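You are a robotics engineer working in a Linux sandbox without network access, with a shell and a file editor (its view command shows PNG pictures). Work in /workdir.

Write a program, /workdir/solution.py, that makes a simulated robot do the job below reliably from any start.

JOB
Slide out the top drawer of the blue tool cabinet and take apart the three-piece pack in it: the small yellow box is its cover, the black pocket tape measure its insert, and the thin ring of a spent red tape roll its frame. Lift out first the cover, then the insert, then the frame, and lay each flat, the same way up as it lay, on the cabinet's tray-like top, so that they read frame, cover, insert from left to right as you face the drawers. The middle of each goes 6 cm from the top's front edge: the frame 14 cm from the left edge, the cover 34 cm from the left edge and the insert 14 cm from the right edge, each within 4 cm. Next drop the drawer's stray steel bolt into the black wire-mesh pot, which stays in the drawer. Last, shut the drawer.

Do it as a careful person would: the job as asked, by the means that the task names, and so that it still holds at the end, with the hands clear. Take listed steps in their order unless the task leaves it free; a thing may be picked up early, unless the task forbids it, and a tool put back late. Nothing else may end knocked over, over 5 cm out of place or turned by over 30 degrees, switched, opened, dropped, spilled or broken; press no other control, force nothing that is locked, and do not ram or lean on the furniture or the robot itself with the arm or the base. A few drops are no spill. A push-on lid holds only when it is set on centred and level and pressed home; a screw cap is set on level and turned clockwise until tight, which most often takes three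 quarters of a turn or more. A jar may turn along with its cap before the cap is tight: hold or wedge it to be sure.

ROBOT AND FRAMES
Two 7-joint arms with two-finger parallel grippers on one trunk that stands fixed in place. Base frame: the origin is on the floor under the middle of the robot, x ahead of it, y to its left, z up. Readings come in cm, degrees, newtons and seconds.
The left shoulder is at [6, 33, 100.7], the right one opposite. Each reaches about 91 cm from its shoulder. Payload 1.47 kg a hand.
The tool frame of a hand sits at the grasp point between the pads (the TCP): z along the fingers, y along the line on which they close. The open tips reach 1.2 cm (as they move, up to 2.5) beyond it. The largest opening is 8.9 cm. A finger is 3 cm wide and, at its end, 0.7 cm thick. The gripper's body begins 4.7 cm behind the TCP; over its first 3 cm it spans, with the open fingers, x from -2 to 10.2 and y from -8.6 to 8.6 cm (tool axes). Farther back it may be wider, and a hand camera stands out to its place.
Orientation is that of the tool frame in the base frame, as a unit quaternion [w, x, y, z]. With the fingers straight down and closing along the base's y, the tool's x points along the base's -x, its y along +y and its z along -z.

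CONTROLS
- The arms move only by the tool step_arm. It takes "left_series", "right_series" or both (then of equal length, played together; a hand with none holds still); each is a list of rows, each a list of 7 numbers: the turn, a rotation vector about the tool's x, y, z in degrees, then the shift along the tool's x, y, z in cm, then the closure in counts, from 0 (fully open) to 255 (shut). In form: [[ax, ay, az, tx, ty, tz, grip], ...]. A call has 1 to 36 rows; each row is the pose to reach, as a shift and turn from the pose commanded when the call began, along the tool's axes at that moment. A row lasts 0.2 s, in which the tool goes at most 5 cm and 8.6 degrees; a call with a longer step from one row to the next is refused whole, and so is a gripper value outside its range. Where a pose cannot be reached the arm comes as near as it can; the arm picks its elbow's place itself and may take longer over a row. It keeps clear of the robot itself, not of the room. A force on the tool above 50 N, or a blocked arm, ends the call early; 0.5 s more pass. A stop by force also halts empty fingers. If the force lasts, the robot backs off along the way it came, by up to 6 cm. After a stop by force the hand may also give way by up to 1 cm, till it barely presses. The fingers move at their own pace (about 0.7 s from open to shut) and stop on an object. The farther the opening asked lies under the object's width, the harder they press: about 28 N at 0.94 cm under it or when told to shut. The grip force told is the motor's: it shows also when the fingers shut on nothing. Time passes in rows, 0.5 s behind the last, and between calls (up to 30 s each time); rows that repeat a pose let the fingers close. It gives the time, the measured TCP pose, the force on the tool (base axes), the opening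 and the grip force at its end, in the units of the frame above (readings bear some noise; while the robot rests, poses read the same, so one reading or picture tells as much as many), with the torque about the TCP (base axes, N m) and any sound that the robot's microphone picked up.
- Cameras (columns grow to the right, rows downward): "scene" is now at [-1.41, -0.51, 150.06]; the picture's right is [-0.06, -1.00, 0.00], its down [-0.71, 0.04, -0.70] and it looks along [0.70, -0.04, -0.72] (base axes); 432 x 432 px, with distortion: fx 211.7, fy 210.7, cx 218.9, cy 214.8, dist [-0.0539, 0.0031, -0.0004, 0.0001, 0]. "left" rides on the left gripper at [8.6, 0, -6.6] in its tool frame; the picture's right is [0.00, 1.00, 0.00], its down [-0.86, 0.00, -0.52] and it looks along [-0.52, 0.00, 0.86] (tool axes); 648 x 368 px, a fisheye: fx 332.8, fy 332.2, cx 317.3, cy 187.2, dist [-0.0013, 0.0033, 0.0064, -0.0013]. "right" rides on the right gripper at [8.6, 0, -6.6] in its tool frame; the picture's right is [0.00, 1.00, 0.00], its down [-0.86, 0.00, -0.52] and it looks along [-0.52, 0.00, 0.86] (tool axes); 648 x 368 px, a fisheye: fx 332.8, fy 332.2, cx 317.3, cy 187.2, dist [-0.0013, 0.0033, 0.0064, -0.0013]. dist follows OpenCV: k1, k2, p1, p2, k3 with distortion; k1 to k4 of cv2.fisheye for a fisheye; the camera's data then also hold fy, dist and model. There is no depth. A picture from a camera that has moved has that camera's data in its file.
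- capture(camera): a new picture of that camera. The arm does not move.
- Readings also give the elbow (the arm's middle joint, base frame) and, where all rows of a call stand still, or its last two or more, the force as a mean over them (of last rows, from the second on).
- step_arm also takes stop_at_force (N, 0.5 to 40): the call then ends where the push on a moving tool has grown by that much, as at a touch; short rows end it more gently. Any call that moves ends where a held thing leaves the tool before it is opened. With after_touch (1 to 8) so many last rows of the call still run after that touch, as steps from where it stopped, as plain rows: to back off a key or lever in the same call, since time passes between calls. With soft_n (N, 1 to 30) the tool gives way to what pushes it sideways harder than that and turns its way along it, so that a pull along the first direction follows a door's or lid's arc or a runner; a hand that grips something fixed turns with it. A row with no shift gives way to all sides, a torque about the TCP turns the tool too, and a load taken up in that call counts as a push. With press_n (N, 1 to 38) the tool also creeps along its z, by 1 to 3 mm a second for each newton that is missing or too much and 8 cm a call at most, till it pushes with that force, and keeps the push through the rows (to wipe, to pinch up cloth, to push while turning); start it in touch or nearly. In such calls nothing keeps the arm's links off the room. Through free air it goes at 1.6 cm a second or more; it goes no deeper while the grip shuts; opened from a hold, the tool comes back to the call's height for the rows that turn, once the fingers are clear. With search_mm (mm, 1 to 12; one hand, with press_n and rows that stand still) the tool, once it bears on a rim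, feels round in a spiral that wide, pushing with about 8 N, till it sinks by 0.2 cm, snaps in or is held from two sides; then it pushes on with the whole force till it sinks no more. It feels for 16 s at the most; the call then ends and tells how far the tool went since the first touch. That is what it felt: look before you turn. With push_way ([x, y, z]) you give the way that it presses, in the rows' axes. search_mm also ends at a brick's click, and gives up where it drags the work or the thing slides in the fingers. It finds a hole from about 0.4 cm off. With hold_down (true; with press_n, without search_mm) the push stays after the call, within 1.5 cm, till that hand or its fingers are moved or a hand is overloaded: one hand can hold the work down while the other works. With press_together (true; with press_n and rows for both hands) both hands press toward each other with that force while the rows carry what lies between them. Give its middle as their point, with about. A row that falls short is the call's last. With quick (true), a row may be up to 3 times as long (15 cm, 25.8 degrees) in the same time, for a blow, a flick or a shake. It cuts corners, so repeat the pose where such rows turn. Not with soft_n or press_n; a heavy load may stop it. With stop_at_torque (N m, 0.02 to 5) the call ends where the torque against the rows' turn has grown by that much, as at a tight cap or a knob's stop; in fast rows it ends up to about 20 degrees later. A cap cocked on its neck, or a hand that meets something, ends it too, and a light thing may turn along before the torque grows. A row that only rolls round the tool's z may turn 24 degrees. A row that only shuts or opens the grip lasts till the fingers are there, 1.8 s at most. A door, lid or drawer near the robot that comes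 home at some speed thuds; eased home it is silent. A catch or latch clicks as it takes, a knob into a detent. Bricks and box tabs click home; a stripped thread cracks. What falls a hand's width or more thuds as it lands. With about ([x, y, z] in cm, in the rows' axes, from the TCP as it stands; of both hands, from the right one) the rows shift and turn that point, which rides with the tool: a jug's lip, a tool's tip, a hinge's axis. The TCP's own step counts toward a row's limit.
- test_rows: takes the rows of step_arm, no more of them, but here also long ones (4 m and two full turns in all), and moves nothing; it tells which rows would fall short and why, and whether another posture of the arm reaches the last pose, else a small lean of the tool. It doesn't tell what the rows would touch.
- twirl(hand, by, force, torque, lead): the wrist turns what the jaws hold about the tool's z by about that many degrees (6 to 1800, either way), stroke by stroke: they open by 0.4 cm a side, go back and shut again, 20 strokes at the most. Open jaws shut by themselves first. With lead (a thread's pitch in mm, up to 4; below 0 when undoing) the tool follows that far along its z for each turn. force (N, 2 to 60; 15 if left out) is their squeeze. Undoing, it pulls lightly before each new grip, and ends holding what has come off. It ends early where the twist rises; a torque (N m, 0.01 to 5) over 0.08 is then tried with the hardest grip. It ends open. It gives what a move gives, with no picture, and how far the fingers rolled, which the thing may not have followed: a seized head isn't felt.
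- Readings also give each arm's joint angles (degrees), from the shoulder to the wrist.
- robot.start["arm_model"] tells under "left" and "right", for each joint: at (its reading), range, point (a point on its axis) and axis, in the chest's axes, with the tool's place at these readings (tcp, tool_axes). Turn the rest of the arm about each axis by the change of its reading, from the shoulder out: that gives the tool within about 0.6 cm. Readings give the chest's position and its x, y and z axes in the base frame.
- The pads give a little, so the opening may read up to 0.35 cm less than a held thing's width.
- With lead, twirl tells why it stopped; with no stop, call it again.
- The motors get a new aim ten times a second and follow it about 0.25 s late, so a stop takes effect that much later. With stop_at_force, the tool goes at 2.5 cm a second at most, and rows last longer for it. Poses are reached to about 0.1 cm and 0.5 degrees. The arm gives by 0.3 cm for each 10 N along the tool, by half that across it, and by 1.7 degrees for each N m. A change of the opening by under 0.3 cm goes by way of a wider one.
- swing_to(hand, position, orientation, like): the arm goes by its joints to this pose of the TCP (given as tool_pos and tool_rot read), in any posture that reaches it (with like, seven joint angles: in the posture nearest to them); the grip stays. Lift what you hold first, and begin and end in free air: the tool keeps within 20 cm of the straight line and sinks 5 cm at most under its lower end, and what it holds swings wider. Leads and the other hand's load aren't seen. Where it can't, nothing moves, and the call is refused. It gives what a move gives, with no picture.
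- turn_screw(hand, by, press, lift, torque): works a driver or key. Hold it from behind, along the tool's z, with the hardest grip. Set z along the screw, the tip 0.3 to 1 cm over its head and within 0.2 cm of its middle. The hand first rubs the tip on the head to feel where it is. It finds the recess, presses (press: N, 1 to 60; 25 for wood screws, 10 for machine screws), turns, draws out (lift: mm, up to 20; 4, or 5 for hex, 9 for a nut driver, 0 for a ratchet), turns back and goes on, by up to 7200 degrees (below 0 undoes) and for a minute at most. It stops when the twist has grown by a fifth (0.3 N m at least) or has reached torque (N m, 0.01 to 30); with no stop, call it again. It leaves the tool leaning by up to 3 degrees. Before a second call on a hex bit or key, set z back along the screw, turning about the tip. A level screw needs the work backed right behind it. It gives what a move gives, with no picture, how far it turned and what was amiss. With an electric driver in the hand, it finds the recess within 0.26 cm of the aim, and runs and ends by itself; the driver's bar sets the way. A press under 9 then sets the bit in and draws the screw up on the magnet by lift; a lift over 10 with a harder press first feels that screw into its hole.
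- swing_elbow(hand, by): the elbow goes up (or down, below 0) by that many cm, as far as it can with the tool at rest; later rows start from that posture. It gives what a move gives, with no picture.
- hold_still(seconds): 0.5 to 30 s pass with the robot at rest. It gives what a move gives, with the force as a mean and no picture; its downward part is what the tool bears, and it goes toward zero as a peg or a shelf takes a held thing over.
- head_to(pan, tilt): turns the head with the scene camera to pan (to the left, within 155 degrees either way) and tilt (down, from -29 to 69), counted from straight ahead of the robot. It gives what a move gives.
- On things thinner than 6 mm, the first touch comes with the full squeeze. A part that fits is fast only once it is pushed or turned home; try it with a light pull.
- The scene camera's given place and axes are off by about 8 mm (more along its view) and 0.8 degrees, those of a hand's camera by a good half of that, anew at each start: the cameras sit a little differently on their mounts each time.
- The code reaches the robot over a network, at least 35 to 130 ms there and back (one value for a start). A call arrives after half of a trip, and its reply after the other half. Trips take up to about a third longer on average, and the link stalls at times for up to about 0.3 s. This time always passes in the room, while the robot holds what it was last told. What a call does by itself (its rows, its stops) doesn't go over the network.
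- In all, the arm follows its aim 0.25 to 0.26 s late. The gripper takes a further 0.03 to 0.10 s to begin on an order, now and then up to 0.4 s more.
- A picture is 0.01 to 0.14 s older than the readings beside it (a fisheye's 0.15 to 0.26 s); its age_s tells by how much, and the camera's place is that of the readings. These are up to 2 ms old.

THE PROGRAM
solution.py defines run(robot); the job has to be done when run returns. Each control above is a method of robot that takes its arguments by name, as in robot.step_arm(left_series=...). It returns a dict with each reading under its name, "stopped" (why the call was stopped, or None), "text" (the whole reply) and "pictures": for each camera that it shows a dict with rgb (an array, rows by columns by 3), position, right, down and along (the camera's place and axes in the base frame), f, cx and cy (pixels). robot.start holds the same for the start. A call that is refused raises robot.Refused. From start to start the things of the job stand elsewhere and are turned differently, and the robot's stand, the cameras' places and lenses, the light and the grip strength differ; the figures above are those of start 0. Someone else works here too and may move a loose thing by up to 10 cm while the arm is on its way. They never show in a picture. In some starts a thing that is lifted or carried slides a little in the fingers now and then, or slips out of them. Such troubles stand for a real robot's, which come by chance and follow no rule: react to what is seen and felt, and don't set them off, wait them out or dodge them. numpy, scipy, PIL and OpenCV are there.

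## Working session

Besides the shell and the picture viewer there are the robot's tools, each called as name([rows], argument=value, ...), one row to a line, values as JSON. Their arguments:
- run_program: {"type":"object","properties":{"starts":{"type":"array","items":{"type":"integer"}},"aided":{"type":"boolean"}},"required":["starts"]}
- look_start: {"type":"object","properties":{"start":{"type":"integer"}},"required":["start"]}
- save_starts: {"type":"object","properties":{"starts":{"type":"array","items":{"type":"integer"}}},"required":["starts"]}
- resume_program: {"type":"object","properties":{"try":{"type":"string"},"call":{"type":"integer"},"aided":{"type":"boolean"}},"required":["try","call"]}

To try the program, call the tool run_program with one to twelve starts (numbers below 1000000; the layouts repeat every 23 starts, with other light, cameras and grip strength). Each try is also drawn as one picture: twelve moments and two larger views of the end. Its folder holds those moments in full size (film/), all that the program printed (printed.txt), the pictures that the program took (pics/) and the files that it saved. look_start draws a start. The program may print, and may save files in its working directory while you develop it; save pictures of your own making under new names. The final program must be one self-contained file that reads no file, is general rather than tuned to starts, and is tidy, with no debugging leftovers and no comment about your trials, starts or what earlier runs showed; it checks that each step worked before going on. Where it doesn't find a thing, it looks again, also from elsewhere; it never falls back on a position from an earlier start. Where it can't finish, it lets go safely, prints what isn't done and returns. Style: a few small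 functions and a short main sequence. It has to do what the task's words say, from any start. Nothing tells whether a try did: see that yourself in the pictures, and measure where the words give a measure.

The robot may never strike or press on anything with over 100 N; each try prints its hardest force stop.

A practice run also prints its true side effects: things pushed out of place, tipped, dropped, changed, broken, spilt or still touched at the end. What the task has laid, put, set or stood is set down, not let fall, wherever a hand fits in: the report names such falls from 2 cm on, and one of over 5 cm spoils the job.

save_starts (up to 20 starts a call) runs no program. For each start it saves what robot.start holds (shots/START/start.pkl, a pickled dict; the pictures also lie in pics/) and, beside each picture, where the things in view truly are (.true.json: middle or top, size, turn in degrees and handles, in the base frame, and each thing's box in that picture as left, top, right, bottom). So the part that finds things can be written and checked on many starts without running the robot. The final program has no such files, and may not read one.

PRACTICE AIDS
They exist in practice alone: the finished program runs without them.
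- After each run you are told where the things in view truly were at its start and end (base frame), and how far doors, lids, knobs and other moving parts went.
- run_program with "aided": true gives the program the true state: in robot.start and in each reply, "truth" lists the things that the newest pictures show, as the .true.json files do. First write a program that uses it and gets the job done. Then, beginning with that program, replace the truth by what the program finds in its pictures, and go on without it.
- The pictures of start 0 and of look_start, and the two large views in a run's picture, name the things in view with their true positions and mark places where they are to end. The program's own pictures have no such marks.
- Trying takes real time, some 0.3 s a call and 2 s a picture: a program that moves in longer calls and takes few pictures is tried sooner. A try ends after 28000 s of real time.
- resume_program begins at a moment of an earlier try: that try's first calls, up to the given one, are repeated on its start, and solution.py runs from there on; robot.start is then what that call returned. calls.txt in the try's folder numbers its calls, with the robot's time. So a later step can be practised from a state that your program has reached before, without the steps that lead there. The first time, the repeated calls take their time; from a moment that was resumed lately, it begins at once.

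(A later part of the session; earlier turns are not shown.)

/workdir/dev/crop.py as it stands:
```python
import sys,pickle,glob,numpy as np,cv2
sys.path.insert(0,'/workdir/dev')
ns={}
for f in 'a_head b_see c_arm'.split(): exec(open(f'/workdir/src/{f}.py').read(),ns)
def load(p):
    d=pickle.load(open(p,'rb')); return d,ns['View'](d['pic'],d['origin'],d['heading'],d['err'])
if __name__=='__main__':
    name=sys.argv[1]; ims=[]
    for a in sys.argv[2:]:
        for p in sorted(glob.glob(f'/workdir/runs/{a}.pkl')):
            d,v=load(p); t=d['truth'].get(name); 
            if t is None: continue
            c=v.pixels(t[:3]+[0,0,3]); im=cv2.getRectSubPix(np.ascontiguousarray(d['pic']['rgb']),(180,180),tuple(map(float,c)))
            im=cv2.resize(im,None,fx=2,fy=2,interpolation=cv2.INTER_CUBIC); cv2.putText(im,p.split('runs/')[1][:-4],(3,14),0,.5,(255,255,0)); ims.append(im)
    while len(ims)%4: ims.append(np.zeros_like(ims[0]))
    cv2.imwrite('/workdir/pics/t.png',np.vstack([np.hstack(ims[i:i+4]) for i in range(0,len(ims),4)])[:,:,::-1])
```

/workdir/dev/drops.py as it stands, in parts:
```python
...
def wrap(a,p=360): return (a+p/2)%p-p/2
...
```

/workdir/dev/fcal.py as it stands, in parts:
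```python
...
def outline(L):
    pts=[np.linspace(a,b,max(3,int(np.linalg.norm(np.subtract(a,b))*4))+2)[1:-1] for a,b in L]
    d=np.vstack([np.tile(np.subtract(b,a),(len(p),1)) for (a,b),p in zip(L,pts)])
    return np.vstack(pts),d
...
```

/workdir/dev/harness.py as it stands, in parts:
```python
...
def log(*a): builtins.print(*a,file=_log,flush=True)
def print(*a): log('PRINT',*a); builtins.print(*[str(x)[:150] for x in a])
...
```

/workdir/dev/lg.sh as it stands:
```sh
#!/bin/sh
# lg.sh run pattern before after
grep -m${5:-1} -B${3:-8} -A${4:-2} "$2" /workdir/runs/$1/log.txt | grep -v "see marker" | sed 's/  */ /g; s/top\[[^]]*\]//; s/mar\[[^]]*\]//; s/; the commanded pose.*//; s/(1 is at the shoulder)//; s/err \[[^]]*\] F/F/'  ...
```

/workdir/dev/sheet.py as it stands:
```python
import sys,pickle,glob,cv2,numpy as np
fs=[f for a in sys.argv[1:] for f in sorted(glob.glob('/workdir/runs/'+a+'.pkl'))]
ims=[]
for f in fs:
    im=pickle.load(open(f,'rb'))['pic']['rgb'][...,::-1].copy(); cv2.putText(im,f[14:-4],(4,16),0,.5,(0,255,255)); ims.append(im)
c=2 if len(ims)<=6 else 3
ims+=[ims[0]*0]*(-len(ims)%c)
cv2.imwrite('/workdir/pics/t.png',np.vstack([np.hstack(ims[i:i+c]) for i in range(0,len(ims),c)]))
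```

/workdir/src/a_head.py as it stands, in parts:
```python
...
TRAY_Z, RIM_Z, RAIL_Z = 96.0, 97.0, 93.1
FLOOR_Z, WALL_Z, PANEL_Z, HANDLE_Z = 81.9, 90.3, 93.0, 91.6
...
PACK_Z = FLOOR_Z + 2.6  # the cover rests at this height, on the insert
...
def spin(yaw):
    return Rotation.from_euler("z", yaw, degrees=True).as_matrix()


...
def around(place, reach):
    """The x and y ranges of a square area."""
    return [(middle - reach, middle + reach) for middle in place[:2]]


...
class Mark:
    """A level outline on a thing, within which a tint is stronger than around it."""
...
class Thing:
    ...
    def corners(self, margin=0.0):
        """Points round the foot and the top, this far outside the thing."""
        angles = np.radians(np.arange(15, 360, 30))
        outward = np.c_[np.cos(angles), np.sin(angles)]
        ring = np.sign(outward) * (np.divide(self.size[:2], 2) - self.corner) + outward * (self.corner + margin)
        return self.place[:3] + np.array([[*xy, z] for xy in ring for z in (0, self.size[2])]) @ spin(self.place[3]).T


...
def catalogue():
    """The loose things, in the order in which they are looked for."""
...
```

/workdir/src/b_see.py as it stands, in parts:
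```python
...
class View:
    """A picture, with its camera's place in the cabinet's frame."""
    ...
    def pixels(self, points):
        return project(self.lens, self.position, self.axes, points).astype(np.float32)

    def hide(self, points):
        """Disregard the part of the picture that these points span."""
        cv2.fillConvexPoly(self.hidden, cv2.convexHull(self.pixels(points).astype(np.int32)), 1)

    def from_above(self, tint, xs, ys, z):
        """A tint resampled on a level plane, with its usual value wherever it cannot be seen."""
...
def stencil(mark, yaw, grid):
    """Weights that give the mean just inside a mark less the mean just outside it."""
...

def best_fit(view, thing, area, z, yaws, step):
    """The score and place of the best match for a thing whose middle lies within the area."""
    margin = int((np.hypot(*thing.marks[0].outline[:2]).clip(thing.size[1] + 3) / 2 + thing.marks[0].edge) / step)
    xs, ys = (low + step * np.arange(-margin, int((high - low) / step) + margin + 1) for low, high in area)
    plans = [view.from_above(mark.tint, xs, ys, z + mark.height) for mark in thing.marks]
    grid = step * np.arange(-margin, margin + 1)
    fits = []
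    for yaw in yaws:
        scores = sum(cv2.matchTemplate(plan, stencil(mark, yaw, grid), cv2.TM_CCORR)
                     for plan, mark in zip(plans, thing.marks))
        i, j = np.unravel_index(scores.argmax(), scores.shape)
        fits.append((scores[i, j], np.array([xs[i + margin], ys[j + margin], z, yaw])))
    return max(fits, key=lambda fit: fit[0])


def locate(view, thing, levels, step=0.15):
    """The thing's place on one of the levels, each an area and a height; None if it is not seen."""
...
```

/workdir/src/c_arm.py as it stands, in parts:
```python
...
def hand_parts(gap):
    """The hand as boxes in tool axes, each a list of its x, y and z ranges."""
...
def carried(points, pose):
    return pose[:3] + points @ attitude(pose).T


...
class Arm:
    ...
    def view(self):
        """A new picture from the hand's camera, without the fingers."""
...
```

```bash
cd /workdir; python dev/drops.py 020 | cut -c1-170; echo; W=170 dev/lg.sh 020_start81 "not in the pot" 24 8 | grep -v "see insert\|see frame"; echo ======; W=170 dev/lg.sh 020_start109 "has been moved" 26 14 | grep -v "see insert\|see frame\|see pot"; echo =====;  W=170 dev/lg.sh 020_start96 "not hold the" 14 5 | grep -v "see insert\|see frame\|see pot"
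```

```text
020_start101 dirOK True head+x True gpitch 0.0 drop [-4.9, -7.0, 96.5, 30.0, 0.0, 15.0] pot [-5.1, -6.4] end [-5.6, -7.2, 81.2] IN
020_start104 dirOK True head+x False gpitch 10.0 drop [-1.6, -3.8, 101.2, 90.0, 15.0, 0.0] pot [-1.3, -3.3] end [-1.9, -2.8, 82.3] IN
020_start105 dirOK True head+x False gpitch -10.0 drop [-5.3, -9.6, 97.5, 15.0, 60.0, 0.0] pot [-3.7, -9.0] end [-2.4, -8.7, 81.5] IN
020_start106 dirOK True head+x False gpitch 0.0 drop [-1.6, -2.8, 102.0, 90.0, 60.0, 0.0] pot [-0.7, -1.3] end [-0.1, 0.5, 82.3] IN
020_start109 dirOK True head+x False gpitch 0.0 drop [-1.6, -10.3, 102.0, 90.0, 60.0, 0.0] pot [-0.1, -9.0] end [0.9, -9.1, 81.4] IN
020_start111 dirOK True head+x False gpitch -10.0 drop [-4.3, -8.3, 97.5, 0.0, 60.0, 0.0] pot [-2.5, -8.3] end [-1.3, -9.6, 81.6] IN
020_start113 dirOK True head+x False gpitch 0.0 drop [-5.4, -11.0, 97.5, 15.0, 60.0, 0.0] pot [-4.1, -10.6] end [-3.4, -11.1, 81.4] IN
020_start114 dirOK True head+x True gpitch 0.0 drop [-4.0, -12.2, 99.6, 135.0, -45.0, 0.0] pot [-2.9, -13.2] end [-2.5, -15.5, 81.5] IN
020_start81 dirOK False head+x True gpitch -10.0 drop [-1.6, -5.4, 102.0, 90.0, 60.0, 0.0] pot [-1.2, -3.8] end [-16.9, 12.0, 80.8] ??
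020_start81 dirOK True head+x True gpitch 10.0 drop [-1.6, -5.5, 102.3, -90.0, -45.0, 0.0] pot [-1.0, -4.2] end [-1.1, -3.0, 81.2] IN
020_start86 dirOK True head+x False gpitch 0.0 drop [-1.6, -10.2, 102.0, 90.0, 60.0, 0.0] pot [-0.0, -8.7] end [1.2, -8.3, 81.6] IN
020_start94 dirOK True head+x False gpitch -10.0 drop [-1.8, -2.7, 102.7, 90.0, 60.0, 0.0] pot [-1.6, -1.1] end [-1.8, 0.4, 81.2] IN
020_start96 dirOK True head+x False gpitch 0.0 drop [-5.4, -26.3, 96.3, 15.0, 0.0, 0.0] pot [-5.4, -26.3] end [-5.1, -25.3, 81.2] IN

110 t247.2 move right [-20.7 -22.6 92.6 50. -10. 0. ] F [0.3, 0.1, -0.9] gap 0.98 J [ 2 -2 22 125 -4 67 -23] 
111 t249.6 move right [-20.6 -22.6 103.5 49.9 -10.5 -0. ] F [0.0, 0.2, -0.3] gap 0.98 J [ 3 -7 21 112 -2 84 -26] 
113 t254.5 move right [-10. -3.6 105.5 -0. 28. 0. ] F [-0.4, -0.1, -1.3] gap 0.98 J [ 12 7 31 103 -28 52 56] 
114 VIEW 14 D 38.04 D37.5 cov[7.7,-0.1,96.0,164.8,0.0]  ins[5.7,-19.9,96.0,179.8,0.0] fra[7.2,19.9,96.0,175.8,0.0] bol[-9.5,-3.5,101.3,178.8,38.0] pot[-1.2,-3.8,81.9,-54.
 see pot [-1.14 -3.6 81.9 0. ] 0.67 err [0.02 0.18 0. 0. ]
 see bolt [-17.99 -3.6 81.9 181.4 ] 0.59 err [ -8.53 -0.14 -19.4 2.56]
 plan cost 95.4 room 1.44 open 3.0 [ -1.59 -5.39 102.04 90. 60. 0. ] 0.5 s
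117 t262.8 move right [ -1.6 -5.4 103.5 90. 60. 0. ] F [-0.1, 0.9, -0.8] gap 0.98 J [-23 32 50 94 44 51 -97] 
118 t264.6 move right [ -1.6 -5.4 102. 90. 60. 0. ] F [-0.1, 0.5, -0.2] gap 0.98 J [-23 32 50 95 44 50 -98] 4 
119 t266.2 grip right 3.0 err F [0.5, -0.5, 0.0] gap 2.95 J [-23 32 50 95 44 50 -98] 
120 t267.6 move right [ -1.6 -5.4 103.5 89.9 59.6 -0.1] F [0.3, 0.0, -0.9] gap 2.95 J [-23 31 50 94 44 51 -97] 
122 t273.9 move right [-10. -3.6 105.5 -0. 28. 0. ] F [-0.5, 1.0, -0.2] gap 8.87 J [ 9 7 35 104 -29 52 56] 
123 VIEW 15 D 38.04 D37.5 cov[7.7,-0.1,96.0,164.8,0.0]  ins[5.7,-19.9,96.0,179.8,0.0] fra[7.2,19.9,96.0,175.8,0.0] bol[-16.9,12.0,80.8,-119.2,120.0] pot[-1.0,-4.2,81.9,-5
 see pot [-0.94 -3.95 81.9 0. ] 0.6 err [0.02 0.23 0. 0. ]
125 t277.0 move right [-10. -4. 105.5 -0. 28. 0. ] F [0.3, -0.2, 0.3] gap 8.87 J [ 8 7 35 103 -28 53 56] 
126 VIEW 16 D 38.04 D37.5 cov[7.7,-0.1,96.0,164.8,0.0]  ins[5.7,-19.9,96.0,179.8,0.0] fra[7.2,19.9,96.0,175.8,0.0] bol[-16.9,12.0,80.8,-119.2,120.0] pot[-1.0,-4.2,81.9,-5
128 t279.0 move right [-15. -4. 105.5 0. 38. 0. ] F [0.1, 0.9, 0.2] gap 8.87 J [ 10 -5 36 119 -35 43 68] 
129 VIEW 17 D 38.04 D37.5 cov[7.7,-0.1,96.0,164.8,0.0]  ins[5.7,-19.9,96.0,179.8,0.0] fra[7.2,19.9,96.0,175.8,0.0] bol[-16.9,12.0,80.8,-119.2,120.0] pot[-1.0,-4.2,81.9,-5
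PRINT Setback: the bolt is not in the pot
131 t281.0 move right [-10. -4. 105.5 -0. 28. 0. ] F [0.5, 0.2, -0.4] gap 8.87 J [ 9 6 34 104 -28 52 55] 
132 VIEW 18 D 38.04 D37.5 cov[7.7,-0.1,96.0,164.8,0.0]  ins[5.7,-19.9,96.0,179.8,0.0] fra[7.2,19.9,96.0,175.8,0.0] bol[-16.9,12.0,80.8,-119.2,120.0] pot[-1.0,-4.2,81.9,-5
 see pot [-0.94 -3.95 81.9 0. ] 0.67 err [0.02 0.23 0. 0. ]
134 t284.2 move right [-10. -4. 105.5 -0. 28. 0. ] F [-0.9, 0.0, 0.1] gap 8.87 J [ 9 7 34 103 -28 53 56] 
135 VIEW 19 D 38.04 D37.5 cov[7.7,-0.1,96.0,164.8,0.0]  ins[5.7,-19.9,96.0,179.8,0.0] fra[7.2,19.9,96.0,175.8,0.0] bol[-16.9,12.0,80.8,-119.2,120.0] pot[-1.0,-4.2,81.9,-5
======
216 t481.3 move left [-32.1 12. 112. -0. 28. 0. ] F [-0.6, -0.6, -0.1] gap 8.88 J [ 23 -46 8 139 -8 63 32] 
217 VIEW 34 D 38.12 D37.5 cov[12.0,-5.3,96.0,-178.9,0.0]  ins[5.9,-20.0,96.0,-179.9,0.0] fra[7.3,19.9,96.0,173.1,0.0] bol[0.9,-9.1,81.4,66.1,119.0] pot[0.3,-8.7,81.9,66.1
219 t485.6 move left [-14. 18. 108. -0. 30. 0.] F [-0.9, -0.3, 0.2] gap 8.88 J [ 17 -17 -4 127 -11 42 20] 
220 VIEW 35 D 38.12 D37.5 cov[12.0,-5.3,96.0,-178.9,0.0]  ins[5.9,-20.0,96.0,-179.9,0.0] fra[7.3,19.9,96.0,173.1,0.0] bol[0.9,-9.1,81.4,66.1,119.0] pot[0.3,-8.7,81.9,66.1
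 see bolt None 0.35 err 
222 t490.8 move left [-26.1 -10. 108. -30. 35. 0. ] F [0.8, 0.0, -0.4] gap 8.88 J [ 31 -15 16 128 -10 34 24] 
223 VIEW 36 D 38.12 D37.5 cov[12.0,-5.3,96.0,-178.9,0.0]  ins[5.9,-20.0,96.0,-179.9,0.0] fra[7.3,19.9,96.0,173.1,0.0] bol[0.9,-9.1,81.4,66.1,119.0] pot[0.3,-8.7,81.9,66.1
225 t495.9 move left [-20. 8. 103.5 0. 55. 0. ] F [0.2, -0.4, 0.1] gap 8.88 J [-12 -32 34 152 -44 6 69] 
226 VIEW 37 D 38.12 D37.5 cov[12.0,-5.3,96.0,-178.9,0.0]  ins[5.9,-20.0,96.0,-179.9,0.0] fra[7.3,19.9,96.0,173.1,0.0] bol[0.9,-9.1,81.4,66.1,119.0] pot[0.3,-8.7,81.9,66.1
228 t500.2 move left [-22. 0. 120. 0. 50. 0.] F [-0.7, -0.1, -1.4] gap 8.88 J [ 10 -27 28 122 -24 44 50] 
229 VIEW 38 D 38.12 D37.5 cov[12.0,-5.3,96.0,-178.9,0.0]  ins[5.9,-20.0,96.0,-179.9,0.0] fra[7.3,19.9,96.0,173.1,0.0] bol[0.9,-9.1,81.4,66.1,119.0] pot[0.3,-8.7,81.9,66.1
 see cover [12.7 -5.35 96. 0. ] 0.62 err [ 0.69 -0.08 0. -1.12]
PRINT Setback: the cover has been moved
231 t504.6 move left [-10. -5.4 105.5 -0. 57.2 0. ] F [0.0, -0.5, 0.1] gap 8.88 J [ -8 6 47 115 -79 36 96] 
232 VIEW 39 D 38.12 D37.5 cov[12.0,-5.3,96.0,-178.9,0.0]  ins[5.9,-20.0,96.0,-179.9,0.0] fra[7.3,19.9,96.0,173.1,0.0] bol[0.9,-9.1,81.4,66.1,119.0] pot[0.3,-8.7,81.9,66.1
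 see cover [12.35 -5.35 96. 1.4 ] 0.72 err [ 0.34 -0.08 0. 0.28]
 plan cost 50.1 room 2.14 open 8.8 [ 6.69 -0. 99.09 0. 50. 0. ] 0.8 s
234 t510.2 move left [ 11.9 -5.4 107.1 1.4 50. 0. ] F [-0.4, 0.7, -0.1] gap 8.88 J [ 9 51 41 53 -72 51 58] 
235 VIEW 40 D 38.12 D37.5 cov[12.0,-5.3,96.0,-178.9,0.0]  ins[5.9,-20.0,96.0,-179.9,0.0] fra[7.3,19.9,96.0,173.1,0.0] bol[0.9,-9.1,81.4,66.1,119.0] pot[0.3,-8.7,81.9,66.1
 see cover [12.35 -5.2 96. 1.4 ] 0.87 err [0.34 0.07 0. 0.28]
 plan cost 50.1 room 2.14 open 8.8 [ 6.69 -0. 99.09 0. 50. 0. ] 0.8 s
237 t513.0 move left [ 11.9 -5.2 107.1 1.4 50. 0. ] F [0.3, -0.1, 1.3] gap 8.88 J [ 8 50 41 54 -71 51 59] 
238 t516.8 move left [ 11.9 -5.2 101.9 1.4 50. 0. ] F [0.2, 0.1, 0.3] gap 8.88 J [ 7 50 38 61 -74 46 65] 4 
239 t520.4 move left [11.9 -5.2 99.1 1.4 50. 0. ] F [0.4, -0.7, -0.2] gap 8.88 J [ 7 52 36 62 -76 43 68] 4 
=====
 plan cost 0.0 room 3.24 open 3.0 [ -9.46 -13.6 84.5 127.2 0. 0. ] 0.1 s
121 t253.1 move right [-11.5 -13.6 104.5 63.7 14. 0.1] F [-0.6, 0.2, 0.3] gap 8.85 J [ 21 10 1 96 10 65 -45] 
122 t257.5 move right [ -9.5 -13.6 103.5 127.2 0. 0. ] F [0.0, 0.4, 0.4] gap 8.85 J [ 19 22 8 77 -3 81 -101] 
122 t257.5 move right [ -9.5 -13.6 103.5 127.2 0. 0. ] F [0.0, 0.4, 0.4] gap 8.85 J [ 19 22 8 77 -3 81 -101] 
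123 t260.3 move right [ -9.5 -13.6 92.5 127.2 0. 0. ] F [0.1, 0.3, 0.2] gap 8.85 J [ 19 25 8 91 -4 64 -100] 
124 VIEW 16 D 37.86 D37.5 cov[7.2,0.0,96.0,179.7,0.0]  ins[5.9,-20.1,96.0,-164.3,0.0] fra[7.4,19.7,96.0,174.7,0.0] bol[-9.3,-13.7,81.9,126.7,0.0] pot[-5.4,-26.3,81.9,88.7
 see bolt [ -9.36 -13.9 81.9 308.6 ] 0.64 err [-0.04 -0.21 0. 1.88]
 plan cost 0.0 room 3.01 open 3.0 [ -9.36 -13.9 84.5 128.6 0. 0. ] 0.1 s
126 t262.2 move right [ -9.4 -13.9 92.5 128.6 0. 0. ] F [-0.3, -0.2, 0.3] gap 3.01 J [ 18 25 8 91 -4 64 -102] 
127 t265.9 move right [ -9.4 -13.9 87.3 128.6 0. 0. ] F [0.1, 0.4, -0.3] gap 3.01 J [ 18 28 8 96 -4 57 -102] 4 
128 t269.4 move right [ -9.4 -13.9 84.5 128.6 0. 0. ] F [0.1, 0.5, 1.3] gap 3.01 J [ 20 30 6 97 -3 53 -102] 4 
129 t271.2 grip right 0.0 err F [-0.3, -0.1, -0.1] gap 0.0 J [ 20 30 6 97 -3 53 -102] 
130 t274.0 move right [ -9.4 -13.9 92.5 128.6 0. 0. ] F [-0.9, -0.3, 0.0] gap 0.0 J [ 19 25 7 90 -3 65 -102] 
131 t276.4 move right [ -9.3 -13.9 103.5 128.6 -0. 0.4] F [0.4, -0.3, -0.4] gap 0.0 J [ 19 23 8 75 -3 82 -103] 
PRINT Setback: the hand does not hold the bolt
133 t280.9 move right [ -9.6 -20.2 104.5 64.3 14. 0.2] F [-0.3, -0.7, -0.2] gap 8.9 J [ 14 9 0 96 12 66 -54] 
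134 t285.3 move right [-10. -26.4 105.5 -0. 28. 0. ] F [-0.2, -0.1, 0.6] gap 8.9 J [ 12 -7 2 120 -10 40 20] 
134 t285.3 move right [-10. -26.4 105.5 -0. 28. 0. ] F [-0.2, -0.1, 0.6] gap 8.9 J [ 12 -7 2 120 -10 40 20] 
135 VIEW 17 D 37.86 D37.5 cov[7.2,0.0,96.0,179.7,0.0]  ins[5.9,-20.1,96.0,-164.3,0.0] fra[7.4,19.7,96.0,174.7,0.0] bol[-14.7,-22.4,81.9,130.7,0.0] pot[-5.4,-26.3,81.9,88.
```

```bash
cd /workdir; grep -n "VIEW" runs/020_start109/log.txt | sed 's/top\[[^]]*\]//; s/ mar\[.*//; s/fra\[[^]]*\]//' | cut -c1-170 | sed -n 12,34p; W=150 dev/lg.sh 020_start109 "cov\[12.0" 16 1 | grep -v "see insert\|see frame\|see pot"; cat dev/crop2.py
```

```text
112:93 VIEW 12 D 38.12 D37.5 cov[6.9,0.0,96.0,-179.9,0.0]  ins[5.9,-20.0,96.0,-179.9,0.0]  bol[-22.7,-27.0,81.9,130.1,0.0] pot[-0.1,-9.0,81.9,67.1,0.0]
117:96 VIEW 13 D 38.12 D37.5 cov[6.9,0.0,96.0,-179.9,0.0]  ins[5.9,-20.0,96.0,-179.9,0.0]  bol[-22.7,-27.0,81.9,130.1,0.0] pot[-0.1,-9.0,81.9,67.1,0.0]
122:102 VIEW 14 D 38.12 D37.5 cov[6.9,0.0,96.0,-179.9,0.0]  ins[5.9,-20.0,96.0,-179.9,0.0]  bol[-22.7,-27.0,81.9,130.1,0.0] pot[-0.1,-9.0,81.9,67.1,0.0]
138:119 VIEW 15 D 38.12 D37.5 cov[6.9,0.0,96.0,-179.9,0.0]  ins[5.9,-20.0,96.0,-179.9,0.0]  bol[-23.5,-18.2,81.9,86.1,0.0] pot[-0.1,-9.0,81.9,67.1,0.0]
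144:122 VIEW 16 D 38.12 D37.5 cov[6.9,0.0,96.0,-179.9,0.0]  ins[5.9,-20.0,96.0,-179.9,0.0]  bol[-23.5,-18.2,81.9,86.1,0.0] pot[-0.1,-9.0,81.9,67.1,0.0]
150:126 VIEW 17 D 38.12 D37.5 cov[6.9,0.0,96.0,-179.9,0.0]  ins[5.9,-20.0,96.0,-179.9,0.0]  bol[-23.5,-18.2,81.9,86.1,0.0] pot[-0.1,-9.0,81.9,67.1,0.0]
154:130 VIEW 18 D 38.12 D37.5 cov[6.9,0.0,96.0,-179.9,0.0]  ins[5.9,-20.0,96.0,-179.9,0.0]  bol[-23.5,-18.2,81.9,86.1,0.0] pot[-0.1,-9.0,81.9,67.1,0.0]
168:141 VIEW 19 D 38.12 D37.5 cov[6.9,0.0,96.0,-179.9,0.0]  ins[5.9,-20.0,96.0,-179.9,0.0]  bol[-27.3,-13.4,81.2,-56.9,60.0] pot[-0.1,-9.0,81.9,67.1,0.0]
174:144 VIEW 20 D 38.12 D37.5 cov[6.9,0.0,96.0,-179.9,0.0]  ins[5.9,-20.0,96.0,-179.9,0.0]  bol[-27.3,-13.4,81.2,-56.9,60.0] pot[-0.1,-9.0,81.9,67.1,0.0]
182:149 VIEW 21 D 38.12 D37.5 cov[6.9,0.0,96.0,-179.9,0.0]  ins[5.9,-20.0,96.0,-179.9,0.0]  bol[-27.3,-13.4,81.2,-56.9,60.0] pot[-0.1,-9.0,81.9,67.1,0.0]
198:163 VIEW 22 D 38.12 D37.5 cov[6.9,0.0,96.0,-179.9,0.0]  ins[5.9,-20.0,96.0,-179.9,0.0]  bol[-27.0,-16.8,81.9,115.1,0.0] pot[-0.1,-9.0,81.9,67.1,0.0]
204:166 VIEW 23 D 38.12 D37.5 cov[6.9,0.0,96.0,-179.9,0.0]  ins[5.9,-20.0,96.0,-179.9,0.0]  bol[-27.0,-16.8,81.9,115.1,0.0] pot[-0.1,-9.0,81.9,67.1,0.0]
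210:170 VIEW 24 D 38.12 D37.5 cov[6.9,0.0,96.0,-179.9,0.0]  ins[5.9,-20.0,96.0,-179.9,0.0]  bol[-27.0,-16.8,81.9,115.1,0.0] pot[-0.1,-9.0,81.9,67.1,0.0]
214:174 VIEW 25 D 38.12 D37.5 cov[6.9,0.0,96.0,-179.9,0.0]  ins[5.9,-20.0,96.0,-179.9,0.0]  bol[-27.0,-16.8,81.9,115.1,0.0] pot[-0.1,-9.0,81.9,67.1,0.0]
226:185 VIEW 26 D 38.12 D37.5 cov[6.9,0.0,96.0,-179.9,0.0]  ins[5.9,-20.0,96.0,-179.9,0.0]  bol[-9.4,-8.8,101.6,-1.9,28.0] pot[-0.1,-9.0,81.9,67.1,0.0]
239:194 VIEW 27 D 38.12 D37.5 cov[6.9,0.0,96.0,-179.9,0.0]  ins[5.9,-20.0,96.0,-179.9,0.0]  bol[0.9,-9.1,81.4,66.1,119.0] pot[0.3,-8.7,81.9,66.1,0.0]
244:197 VIEW 28 D 38.12 D37.5 cov[6.9,0.0,96.0,-179.9,0.0]  ins[5.9,-20.0,96.0,-179.9,0.0]  bol[0.9,-9.1,81.4,66.1,119.0] pot[0.3,-8.7,81.9,66.1,0.0]
247:200 VIEW 29 D 38.12 D37.5 cov[6.9,0.0,96.0,-179.9,0.0]  ins[5.9,-20.0,96.0,-179.9,0.0]  bol[0.9,-9.1,81.4,66.1,119.0] pot[0.3,-8.7,81.9,66.1,0.0]
255:205 VIEW 30 D 38.12 D37.5 cov[6.9,0.0,96.0,-179.9,0.0]  ins[5.9,-20.0,96.0,-179.9,0.0]  bol[0.9,-9.1,81.4,66.1,119.0] pot[0.3,-8.7,81.9,66.1,0.0]
262:208 VIEW 31 D 38.12 D37.5 cov[12.0,-5.3,96.0,-178.9,0.0]  ins[5.9,-20.0,96.0,-179.9,0.0]  bol[0.9,-9.1,81.4,66.1,119.0] pot[0.3,-8.7,81.9,66.1,0.0]
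264:211 VIEW 32 D 38.12 D37.5 cov[12.0,-5.3,96.0,-178.9,0.0]  ins[5.9,-20.0,96.0,-179.9,0.0]  bol[0.9,-9.1,81.4,66.1,119.0] pot[0.3,-8.7,81.9,66.1,0.0]
269:214 VIEW 33 D 38.12 D37.5 cov[12.0,-5.3,96.0,-178.9,0.0]  ins[5.9,-20.0,96.0,-179.9,0.0]  bol[0.9,-9.1,81.4,66.1,119.0] pot[0.3,-8.7,81.9,66.1,0.0]
273:217 VIEW 34 D 38.12 D37.5 cov[12.0,-5.3,96.0,-178.9,0.0]  ins[5.9,-20.0,96.0,-179.9,0.0]  bol[0.9,-9.1,81.4,66.1,119.0] pot[0.3,-8.7,81.9,66.1,0.0]
199 t456.6 move right [-10. -19.8 105.5 0. 41.9 0. ] F [0.6, -0.8, -0.2] gap 8.87 J [ 72 -10 -47 125 -47 30 57] 
200 VIEW 29 D 38.12 D37.5 cov[6.9,0.0,96.0,-179.9,0.0]  ins[5.9,-20.0,96.0,-179.9,0.0] fra[7.3,19.9,96.0,173.1,0.0] bol[0.9,-9.1,81.4,66.1,119.0] pot[
 see cover [ 6.95 0.5 96. -1.4 ] 0.53 err [ 0.05 0.48 0. -1.52]
201 t461.1 swing right [-40.9 -49.9 128. 0.1 20. 0. ] F [-0.4, 0.4, 0.1] gap 8.87 J [-35 -43 -2 104 10 102 -33] 
202 t463.8 swing left [-22. 0. 120. 0. 50. 0.] F [0.1, 0.0, -0.6] gap 8.88 J [ 21 -25 19 121 -32 47 56] 
204 t466.6 move left [-10. 0.5 105.5 0. 44. 0. ] F [-0.3, -0.5, 0.5] gap 8.88 J [ 14 -1 17 118 -44 30 63] 
205 VIEW 30 D 38.12 D37.5 cov[6.9,0.0,96.0,-179.9,0.0]  ins[5.9,-20.0,96.0,-179.9,0.0] fra[7.3,19.9,96.0,173.1,0.0] bol[0.9,-9.1,81.4,66.1,119.0] pot[
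 see cover [ 4.65 -0. 96. 0. ] 0.63 err [-2.25 -0.02 0. -0.12]
 plan cost 25.0 room 2.34 open 8.8 [ 6.89 0. 99.12 -0. 25. 0. ] 0.2 s
207 t470.8 move left [ 4.4 -0. 107.1 0. 25. 0. ] F [0.3, 0.5, -0.8] gap 8.88 J [ 15 37 18 58 -24 65 33] 
208 VIEW 31 D 38.12 D37.5 cov[12.0,-5.3,96.0,-178.9,0.0]  ins[5.9,-20.0,96.0,-179.9,0.0] fra[7.3,19.9,96.0,173.1,0.0] bol[0.9,-9.1,81.4,66.1,119.0] po
210 t473.5 move left [-10. -0. 105.5 0. 38.7 0. ] F [0.7, -0.8, -0.3] gap 8.88 J [ 15 1 17 114 -35 36 56] 
from crop import *
ims=[]
for a in sys.argv[1:]:
  for p in sorted(glob.glob(f'/workdir/runs/{a}.pkl')):
    d,v=load(p); t=d['truth'].get('bolt')
    xs=t[0]+np.arange(-6,6,.05); ys=t[1]+np.arange(-6,6,.05)
    px=v.pixels(np.stack(np.meshgrid(xs,ys,[82.6],indexing='ij'),-1)[:,:,0])
    im=cv2.remap(np.ascontiguousarray(d['pic']['rgb']),px,None,cv2.INTER_LINEAR)
    sh=cv2.remap((v.tints['shiny']*255).astype(np.uint8),px,None,cv2.INTER_LINEAR)
    o=np.hstack([im,np.dstack([sh]*3)]).copy()
    u=ns['spin'](t[3])[:2,0]*2.9
    for s in (1,-1):
        for off in (0,240): cv2.circle(o,(int(120+s*u[1]*20)+off,int(120+s*u[0]*20)),2,(255,0,0),-1)
    cv2.putText(o,p.split('runs/')[1][4:-4],(3,14),0,.5,(255,255,0)); ims.append(o)
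while len(ims)%3: ims.append(np.zeros_like(ims[0]))
cv2.imwrite('/workdir/pics/t.png',np.vstack([np.hstack(ims[i:i+3]) for i in range(0,len(ims),3)])[:,:,::-1])
```

```bash
cd /workdir/dev; cat crop.py | head -20; grep -n "see bolt\|VIEW 1[23]" ../runs/020_start81/log.txt | cut -c1-100 | head -12; python crop2.py 020_start81/v13 019_start81/v13 020_start86/v16 020_start96/v16 020_start109/v1[48] 020_start109/v25 020_start104/v13 020_start94/v13; cp ../pics/t.png ../pics/t1.png; python sheet.py '020_start109/v30' '020_start109/v38'
```

```text
import sys,pickle,glob,numpy as np,cv2
sys.path.insert(0,'/workdir/dev')
ns={}
for f in 'a_head b_see c_arm'.split(): exec(open(f'/workdir/src/{f}.py').read(),ns)
def load(p):
    d=pickle.load(open(p,'rb')); return d,ns['View'](d['pic'],d['origin'],d['heading'],d['err'])
if __name__=='__main__':
    name=sys.argv[1]; ims=[]
    for a in sys.argv[2:]:
        for p in sorted(glob.glob(f'/workdir/runs/{a}.pkl')):
            d,v=load(p); t=d['truth'].get(name); 
            if t is None: continue
            c=v.pixels(t[:3]+[0,0,3]); im=cv2.getRectSubPix(np.ascontiguousarray(d['pic']['rgb']),(180,180),tuple(map(float,c)))
            im=cv2.resize(im,None,fx=2,fy=2,interpolation=cv2.INTER_CUBIC); cv2.putText(im,p.split('runs/')[1][:-4],(3,14),0,.5,(255,255,0)); ims.append(im)
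    while len(ims)%4: ims.append(np.zeros_like(ims[0]))
    cv2.imwrite('/workdir/pics/t.png',np.vstack([np.hstack(ims[i:i+4]) for i in range(0,len(ims),4)])[:,:,::-1])
30:   see bolt [-22.19 -24.05  81.9   45.8 ] 0.73 err [-0.07 -0.03  0.   -2.04]
58:   see bolt [-21.89 -23.75  81.9   45.8 ] 0.73 err [ 0.23  0.27  0.   -2.04]
84:   see bolt [-22.29 -24.15  81.9   45.8 ] 0.75 err [-0.17 -0.13  0.   -2.04]
112:94 VIEW 12 D 38.04 D37.5 cov[7.7,-0.1,96.0,164.8,0.0] top[-0.2,-0.4,-0.2] ins[5.7,-19.9,96.0,179
115:   see bolt [-22.09 -23.95  81.9   48.6 ] 0.66 err [0.03 0.07 0.   0.76]
119:99 VIEW 13 D 38.04 D37.5 cov[7.7,-0.1,96.0,164.8,0.0] top[-0.2,-0.4,-0.2] ins[5.7,-19.9,96.0,179
120:   see bolt [-21.69 -23.8   81.9  230.  ] 0.72 err [0.43 0.22 0.   2.16]
139:   see bolt [-17.99  -3.6   81.9  181.4 ] 0.59 err [ -8.53  -0.14 -19.4    2.56]
176:   see bolt [-16.74  12.2   81.9   64.4 ] 0.75 err [0.17 0.24 1.1  3.56]
181:   see bolt [-16.84  12.    81.9   62.8 ] 0.59 err [0.07 0.04 1.1  1.96]
195:   see bolt None 0.52 err 
234:   see bolt None 0.36 err 
```

View /workdir/pics/t1.png

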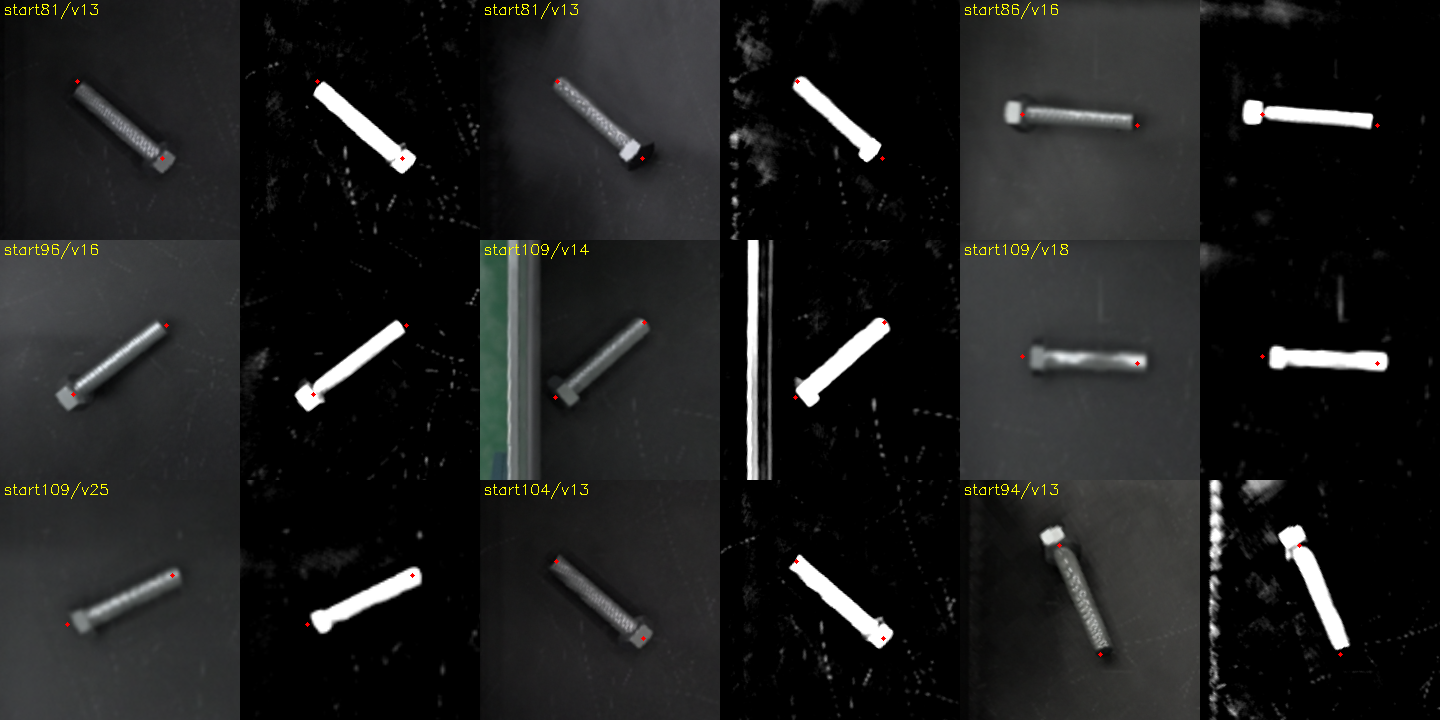

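```bash
cd /workdir/dev; nproc; cat > t_head.py <<'EOF'
from crop import *
from multiprocessing import Pool
globals().update({k:v for k,v in ns.items() if not k.startswith('__')})
def one(p):
    d,v=load(p); t=d['truth'].get('bolt'); pot=d['truth'].get('pot')
    if t is None or t[2]>83 or (pot is not None and np.hypot(*(t-pot)[:2])<5): return
    if np.linalg.norm(d['pose'][:3]-t[:3])>27: return
    for part in hand_parts(d['gap'])[:8]:
        v.hide(carried(np.array(list(product(*np.add(part, [-0.15, 0.15])))), d['pose']))
    b=catalogue()['bolt']; pl=locate(v,b,[(around(t,2),FLOOR_Z)])
    if pl is None or np.hypot(*(pl-t)[:2])>1.2: return
    yaw=pl[3]; ok=abs(wrap(yaw-t[3]-180))<60
    if not ok: yaw+=180
    a=np.arange(-4.5,4.51,.05); c=np.arange(-2,2.01,.05)
    P=np.stack(np.meshgrid(a,c,[0.9],indexing='ij'),-1)[:,:,0]@spin(yaw).T+pl[:3]
    px=v.pixels(P); rgb=d['pic']['rgb']
    im=cv2.remap(np.ascontiguousarray(rgb),px,None,cv2.INTER_LINEAR)
    return dict(p=p,ok=ok,im=im,hover=d['pose'][2]<100,pl=pl,t=t)
if __name__=='__main__':
    with Pool(4) as P: R=[r for r in P.map(one,sorted(glob.glob('/workdir/runs/01[789]*/v*.pkl')+glob.glob('/workdir/runs/020*/v*.pkl')),8) if r]
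    pickle.dump(R,open('/tmp/head.pkl','wb'))
    for h in (True,False): print(h,sum(r['hover']==h for r in R),sum(not r['ok'] for r in R if r['hover']==h))
EOF
time python t_head.py
```

```text
2multiprocessing.pool.RemoteTraceback: 
"""
Traceback (most recent call last):
  File "/workdir/dev/t_head.py", line 11, in one
    if pl is None or np.hypot(*(pl-t)[:2])>1.2: return
                                ~~^~
ValueError: operands could not be broadcast together with shapes (4,) (5,) 
"""

The above exception was the direct cause of the following exception:

Traceback (most recent call last):
  File "/workdir/dev/t_head.py", line 20, in <module>
    with Pool(4) as P: R=[r for r in P.map(one,sorted(glob.glob('/workdir/runs/01[789]*/v*.pkl')+glob.glob('/workdir/runs/020*/v*.pkl')),8) if r]
                                     ~~~~~^^^^^^^^^^^^^^^^^^^^^^^^^^^^^^^^^^^^^^^^^^^^^^^^^^^^^^^^^^^^^^^^^^^^^^^^^^^^^^^^^^^^^^^^^^^^^^^^^
ValueError: operands could not be broadcast together with shapes (4,) (5,) 

real	0m27.963s
user	0m40.435s
sys	0m13.336s
```

```bash
cd /workdir/dev; sed -i 's/(pl-t)\[:2\]/(pl[:2]-t[:2])/; s/Pool(4)/Pool(2)/' t_head.py; time OMP_NUM_THREADS=1 python t_head.py; cat > t_head2.py <<'EOF'
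import pickle,numpy as np,cv2
R=pickle.load(open('/tmp/head.pkl','rb'))
H=[r for r in R if r['hover']]
ims=[np.clip(r['im']*(90/np.median(r['im'])),0,255).astype(np.uint8)[::-1] for r in H][:72]
while len(ims)%18: ims.append(np.zeros_like(ims[0]))
cv2.imwrite('/workdir/pics/t.png',np.vstack([np.hstack(ims[i:i+18]) for i in range(0,len(ims),18)])[:,:,::-1])
print([i for i,r in enumerate(H) if not r['ok']])
EOF
python t_head2.py
```

```text
True 109 3
False 77 10
[0, 61, 100]
real	0m44.707s
user	1m10.275s
sys	0m15.871s
```

View /workdir/pics/t.png

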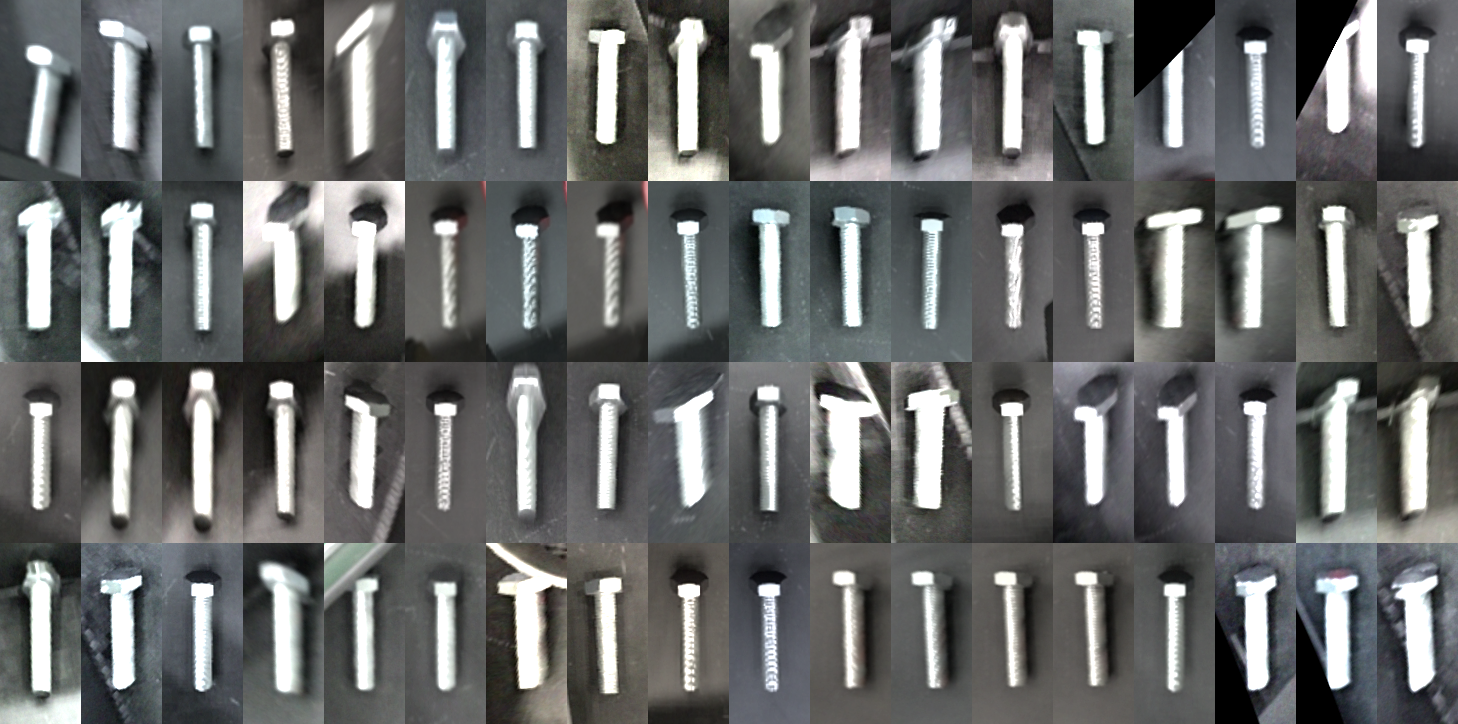

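```bash
cd /workdir/dev; cat > t_head3.py <<'EOF'
import pickle,numpy as np,cv2
R=pickle.load(open('/tmp/head.pkl','rb'))
a=np.arange(-4.5,4.51,.05); c=np.arange(-2,2.01,.05)
def feat(r,c0,c1,a0,a1,mode):
    L=np.log(cv2.GaussianBlur(r['im'].mean(2).astype(np.float32),(0,0),1.5)+8)
    g=np.abs(np.gradient(L,axis=0)) if mode==0 else np.hypot(*np.gradient(L))
    g=np.minimum(g,.04)
    m=(np.abs(c)>=c0)&(np.abs(c)<=c1)
    return g[(a>a0)&(a<a1)][:,m].mean()-g[(-a>a0)&(-a<a1)][:,m].mean()
for mode in (0,1):
  for c0,c1 in ((0,1.1),(.5,1.1),(.6,1.0),(.7,1.2)):
    for a0,a1 in ((1.2,3.5),(1.5,2.6),(1.5,3.0),(1.5,4)):
        f=np.array([feat(r,c0,c1,a0,a1,mode) for r in R]); h=np.array([r['hover'] for r in R])
        print(mode,c0,c1,a0,a1,'wrong hover',(f[h]<0).sum(),'far',(f[~h]<0).sum(),'p5 %.2f'%(np.percentile(f[h],5)/np.median(f[h])))
EOF
python t_head3.py
```

```text
0 0 1.1 1.2 3.5 wrong hover 2 far 0 p5 0.42
0 0 1.1 1.5 2.6 wrong hover 1 far 0 p5 0.44
0 0 1.1 1.5 3.0 wrong hover 1 far 1 p5 0.41
0 0 1.1 1.5 4 wrong hover 2 far 0 p5 0.43
0 0.5 1.1 1.2 3.5 wrong hover 2 far 0 p5 0.28
0 0.5 1.1 1.5 2.6 wrong hover 1 far 0 p5 0.15
0 0.5 1.1 1.5 3.0 wrong hover 3 far 0 p5 0.36
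0 0.5 1.1 1.5 4 wrong hover 2 far 0 p5 0.18
0 0.6 1.0 1.2 3.5 wrong hover 2 far 0 p5 0.22
0 0.6 1.0 1.5 2.6 wrong hover 3 far 0 p5 0.14
0 0.6 1.0 1.5 3.0 wrong hover 3 far 0 p5 0.34
0 0.6 1.0 1.5 4 wrong hover 3 far 0 p5 0.19
0 0.7 1.2 1.2 3.5 wrong hover 7 far 0 p5 -0.06
0 0.7 1.2 1.5 2.6 wrong hover 4 far 0 p5 0.05
0 0.7 1.2 1.5 3.0 wrong hover 5 far 0 p5 0.19
0 0.7 1.2 1.5 4 wrong hover 11 far 2 p5 -0.20
1 0 1.1 1.2 3.5 wrong hover 11 far 11 p5 -0.24
1 0 1.1 1.5 2.6 wrong hover 16 far 14 p5 -0.61
1 0 1.1 1.5 3.0 wrong hover 14 far 10 p5 -0.49
1 0 1.1 1.5 4 wrong hover 11 far 13 p5 -0.29
1 0.5 1.1 1.2 3.5 wrong hover 5 far 2 p5 0.04
1 0.5 1.1 1.5 2.6 wrong hover 10 far 4 p5 -0.16
1 0.5 1.1 1.5 3.0 wrong hover 6 far 3 p5 0.01
1 0.5 1.1 1.5 4 wrong hover 8 far 6 p5 -0.06
1 0.6 1.0 1.2 3.5 wrong hover 5 far 2 p5 0.02
1 0.6 1.0 1.5 2.6 wrong hover 8 far 3 p5 -0.20
1 0.6 1.0 1.5 3.0 wrong hover 5 far 1 p5 0.04
1 0.6 1.0 1.5 4 wrong hover 6 far 5 p5 -0.05
1 0.7 1.2 1.2 3.5 wrong hover 6 far 4 p5 -0.04
1 0.7 1.2 1.5 2.6 wrong hover 10 far 3 p5 -0.25
1 0.7 1.2 1.5 3.0 wrong hover 6 far 3 p5 -0.00
1 0.7 1.2 1.5 4 wrong hover 7 far 6 p5 -0.05
```

```bash
cd /workdir/dev; cat > t_cover.py <<'EOF'
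from crop import *
from multiprocessing import Pool
globals().update({k:v for k,v in ns.items() if not k.startswith('__')})
_fa=View.from_above
class H(float):
    pass
def bf(view, thing, area, z, yaws, step):
    margin = int((np.hypot(*thing.marks[0].outline[:2]).clip(thing.size[1] + 3) / 2 + thing.marks[0].edge) / step)
    xs, ys = (low + step * np.arange(-margin, int((high - low) / step) + margin + 1) for low, high in area)
    plans = [np.min([view.from_above(mark.tint, xs, ys, z + h) for h in np.atleast_1d(mark.height)],0) for mark in thing.marks]
    grid = step * np.arange(-margin, margin + 1)
    fits = []
    for yaw in yaws:
        scores = sum(cv2.matchTemplate(plan, stencil(mark, yaw, grid), cv2.TM_CCORR) for plan, mark in zip(plans, thing.marks))
        i, j = np.unravel_index(scores.argmax(), scores.shape)
        fits.append((scores[i, j], np.array([xs[i + margin], ys[j + margin], z, yaw])))
    return max(fits, key=lambda fit: fit[0])
ns['best_fit']=bf
box=(8.5,6,.4)
V={'old':catalogue()['cover'].marks,'min':(Mark('yellow',(0.4,2.8),box,1.5),),'mix':(Mark('yellow',(0.4,2.8),box,1),Mark('yellow',2.8,box,.5)),
   'mix2':(Mark('yellow',(0.4,2.8),box,.75),Mark('yellow',2.8,box,.5),Mark('yellow',.2,box,.25))}
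def one(p):
    d,v=load(p); t=d['truth'].get('cover')
    if t is None or t[4]>5 or min(abs(t[2]-z) for z in (FLOOR_Z,PACK_Z,TRAY_Z))>.4: return
    c=replace(catalogue()['cover'],place=t[:4]); px=v.pixels(c.corners())
    vis=((px>0)&(px<[648,368])).all(1).mean()
    if vis<.5: return
    for part in hand_parts(d['gap'])[:8]:
        v.hide(carried(np.array(list(product(*np.add(part, [-0.15, 0.15])))), d['pose']))
    out={}
    for k,m in V.items():
        pl=locate(v,replace(c,marks=m,least_score=.3),[(around(t,4),t[2])])
        out[k]=(v.score,*( (pl[0]-t[0],pl[1]-t[1],wrap(pl[3]-t[3],180)) if pl is not None else (0,0,0)))
    return p,vis,t,d['pose'],out
if __name__=='__main__':
    with Pool(2) as P: R=[r for r in P.map(one,sorted(glob.glob('/workdir/runs/019*/v*.pkl')+glob.glob('/workdir/runs/020*/v*.pkl')),8) if r]
    pickle.dump(R,open('/tmp/cover.pkl','wb'))
    for k in V:
      for tag,sel in (('full',lambda r:r[1]==1),('part',lambda r:r[1]<1)):
        A=np.array([r[4][k] for r in R if sel(r)]); f=A[:,0]>.5; e=np.hypot(A[f,1],A[f,2])
        print(k,tag,len(A),'found',f.sum(),'score p5/50',np.percentile(A[:,0],[5,50]).round(2),'err p50/90/max',np.percentile(e,[50,90,100]).round(2),'>0.8',(e>.8).sum(),'mean dx',A[f,1].mean().round(2),'yaw max',np.abs(A[f,3]).max().round(1))
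EOF
time OMP_NUM_THREADS=1 python t_cover.py
```

```text
old full 137 found 127 score p5/50 [0.48 0.75] err p50/90/max [0.16 0.4  0.72] >0.8 0 mean dx 0.04 yaw max 1.7
old part 176 found 53 score p5/50 [0.24 0.31] err p50/90/max [0.63 1.78 2.65] >0.8 26 mean dx -0.73 yaw max 89.0
min full 137 found 137 score p5/50 [0.84 1.08] err p50/90/max [0.16 0.35 0.83] >0.8 1 mean dx -0.0 yaw max 1.6
min part 176 found 76 score p5/50 [0.27 0.42] err p50/90/max [0.28 2.32 3.2 ] >0.8 21 mean dx -0.39 yaw max 89.4
mix full 137 found 137 score p5/50 [0.73 0.99] err p50/90/max [0.16 0.39 0.83] >0.8 1 mean dx 0.01 yaw max 1.6
mix part 176 found 66 score p5/50 [0.2  0.32] err p50/90/max [0.55 2.58 4.19] >0.8 29 mean dx -0.65 yaw max 89.6
mix2 full 137 found 137 score p5/50 [0.67 0.91] err p50/90/max [0.16 0.38 0.79] >0.8 0 mean dx 0.01 yaw max 1.6
mix2 part 176 found 67 score p5/50 [0.2  0.31] err p50/90/max [0.34 2.32 2.9 ] >0.8 21 mean dx -0.64 yaw max 89.6
real	2m35.228s
user	4m48.796s
sys	0m13.298s
```

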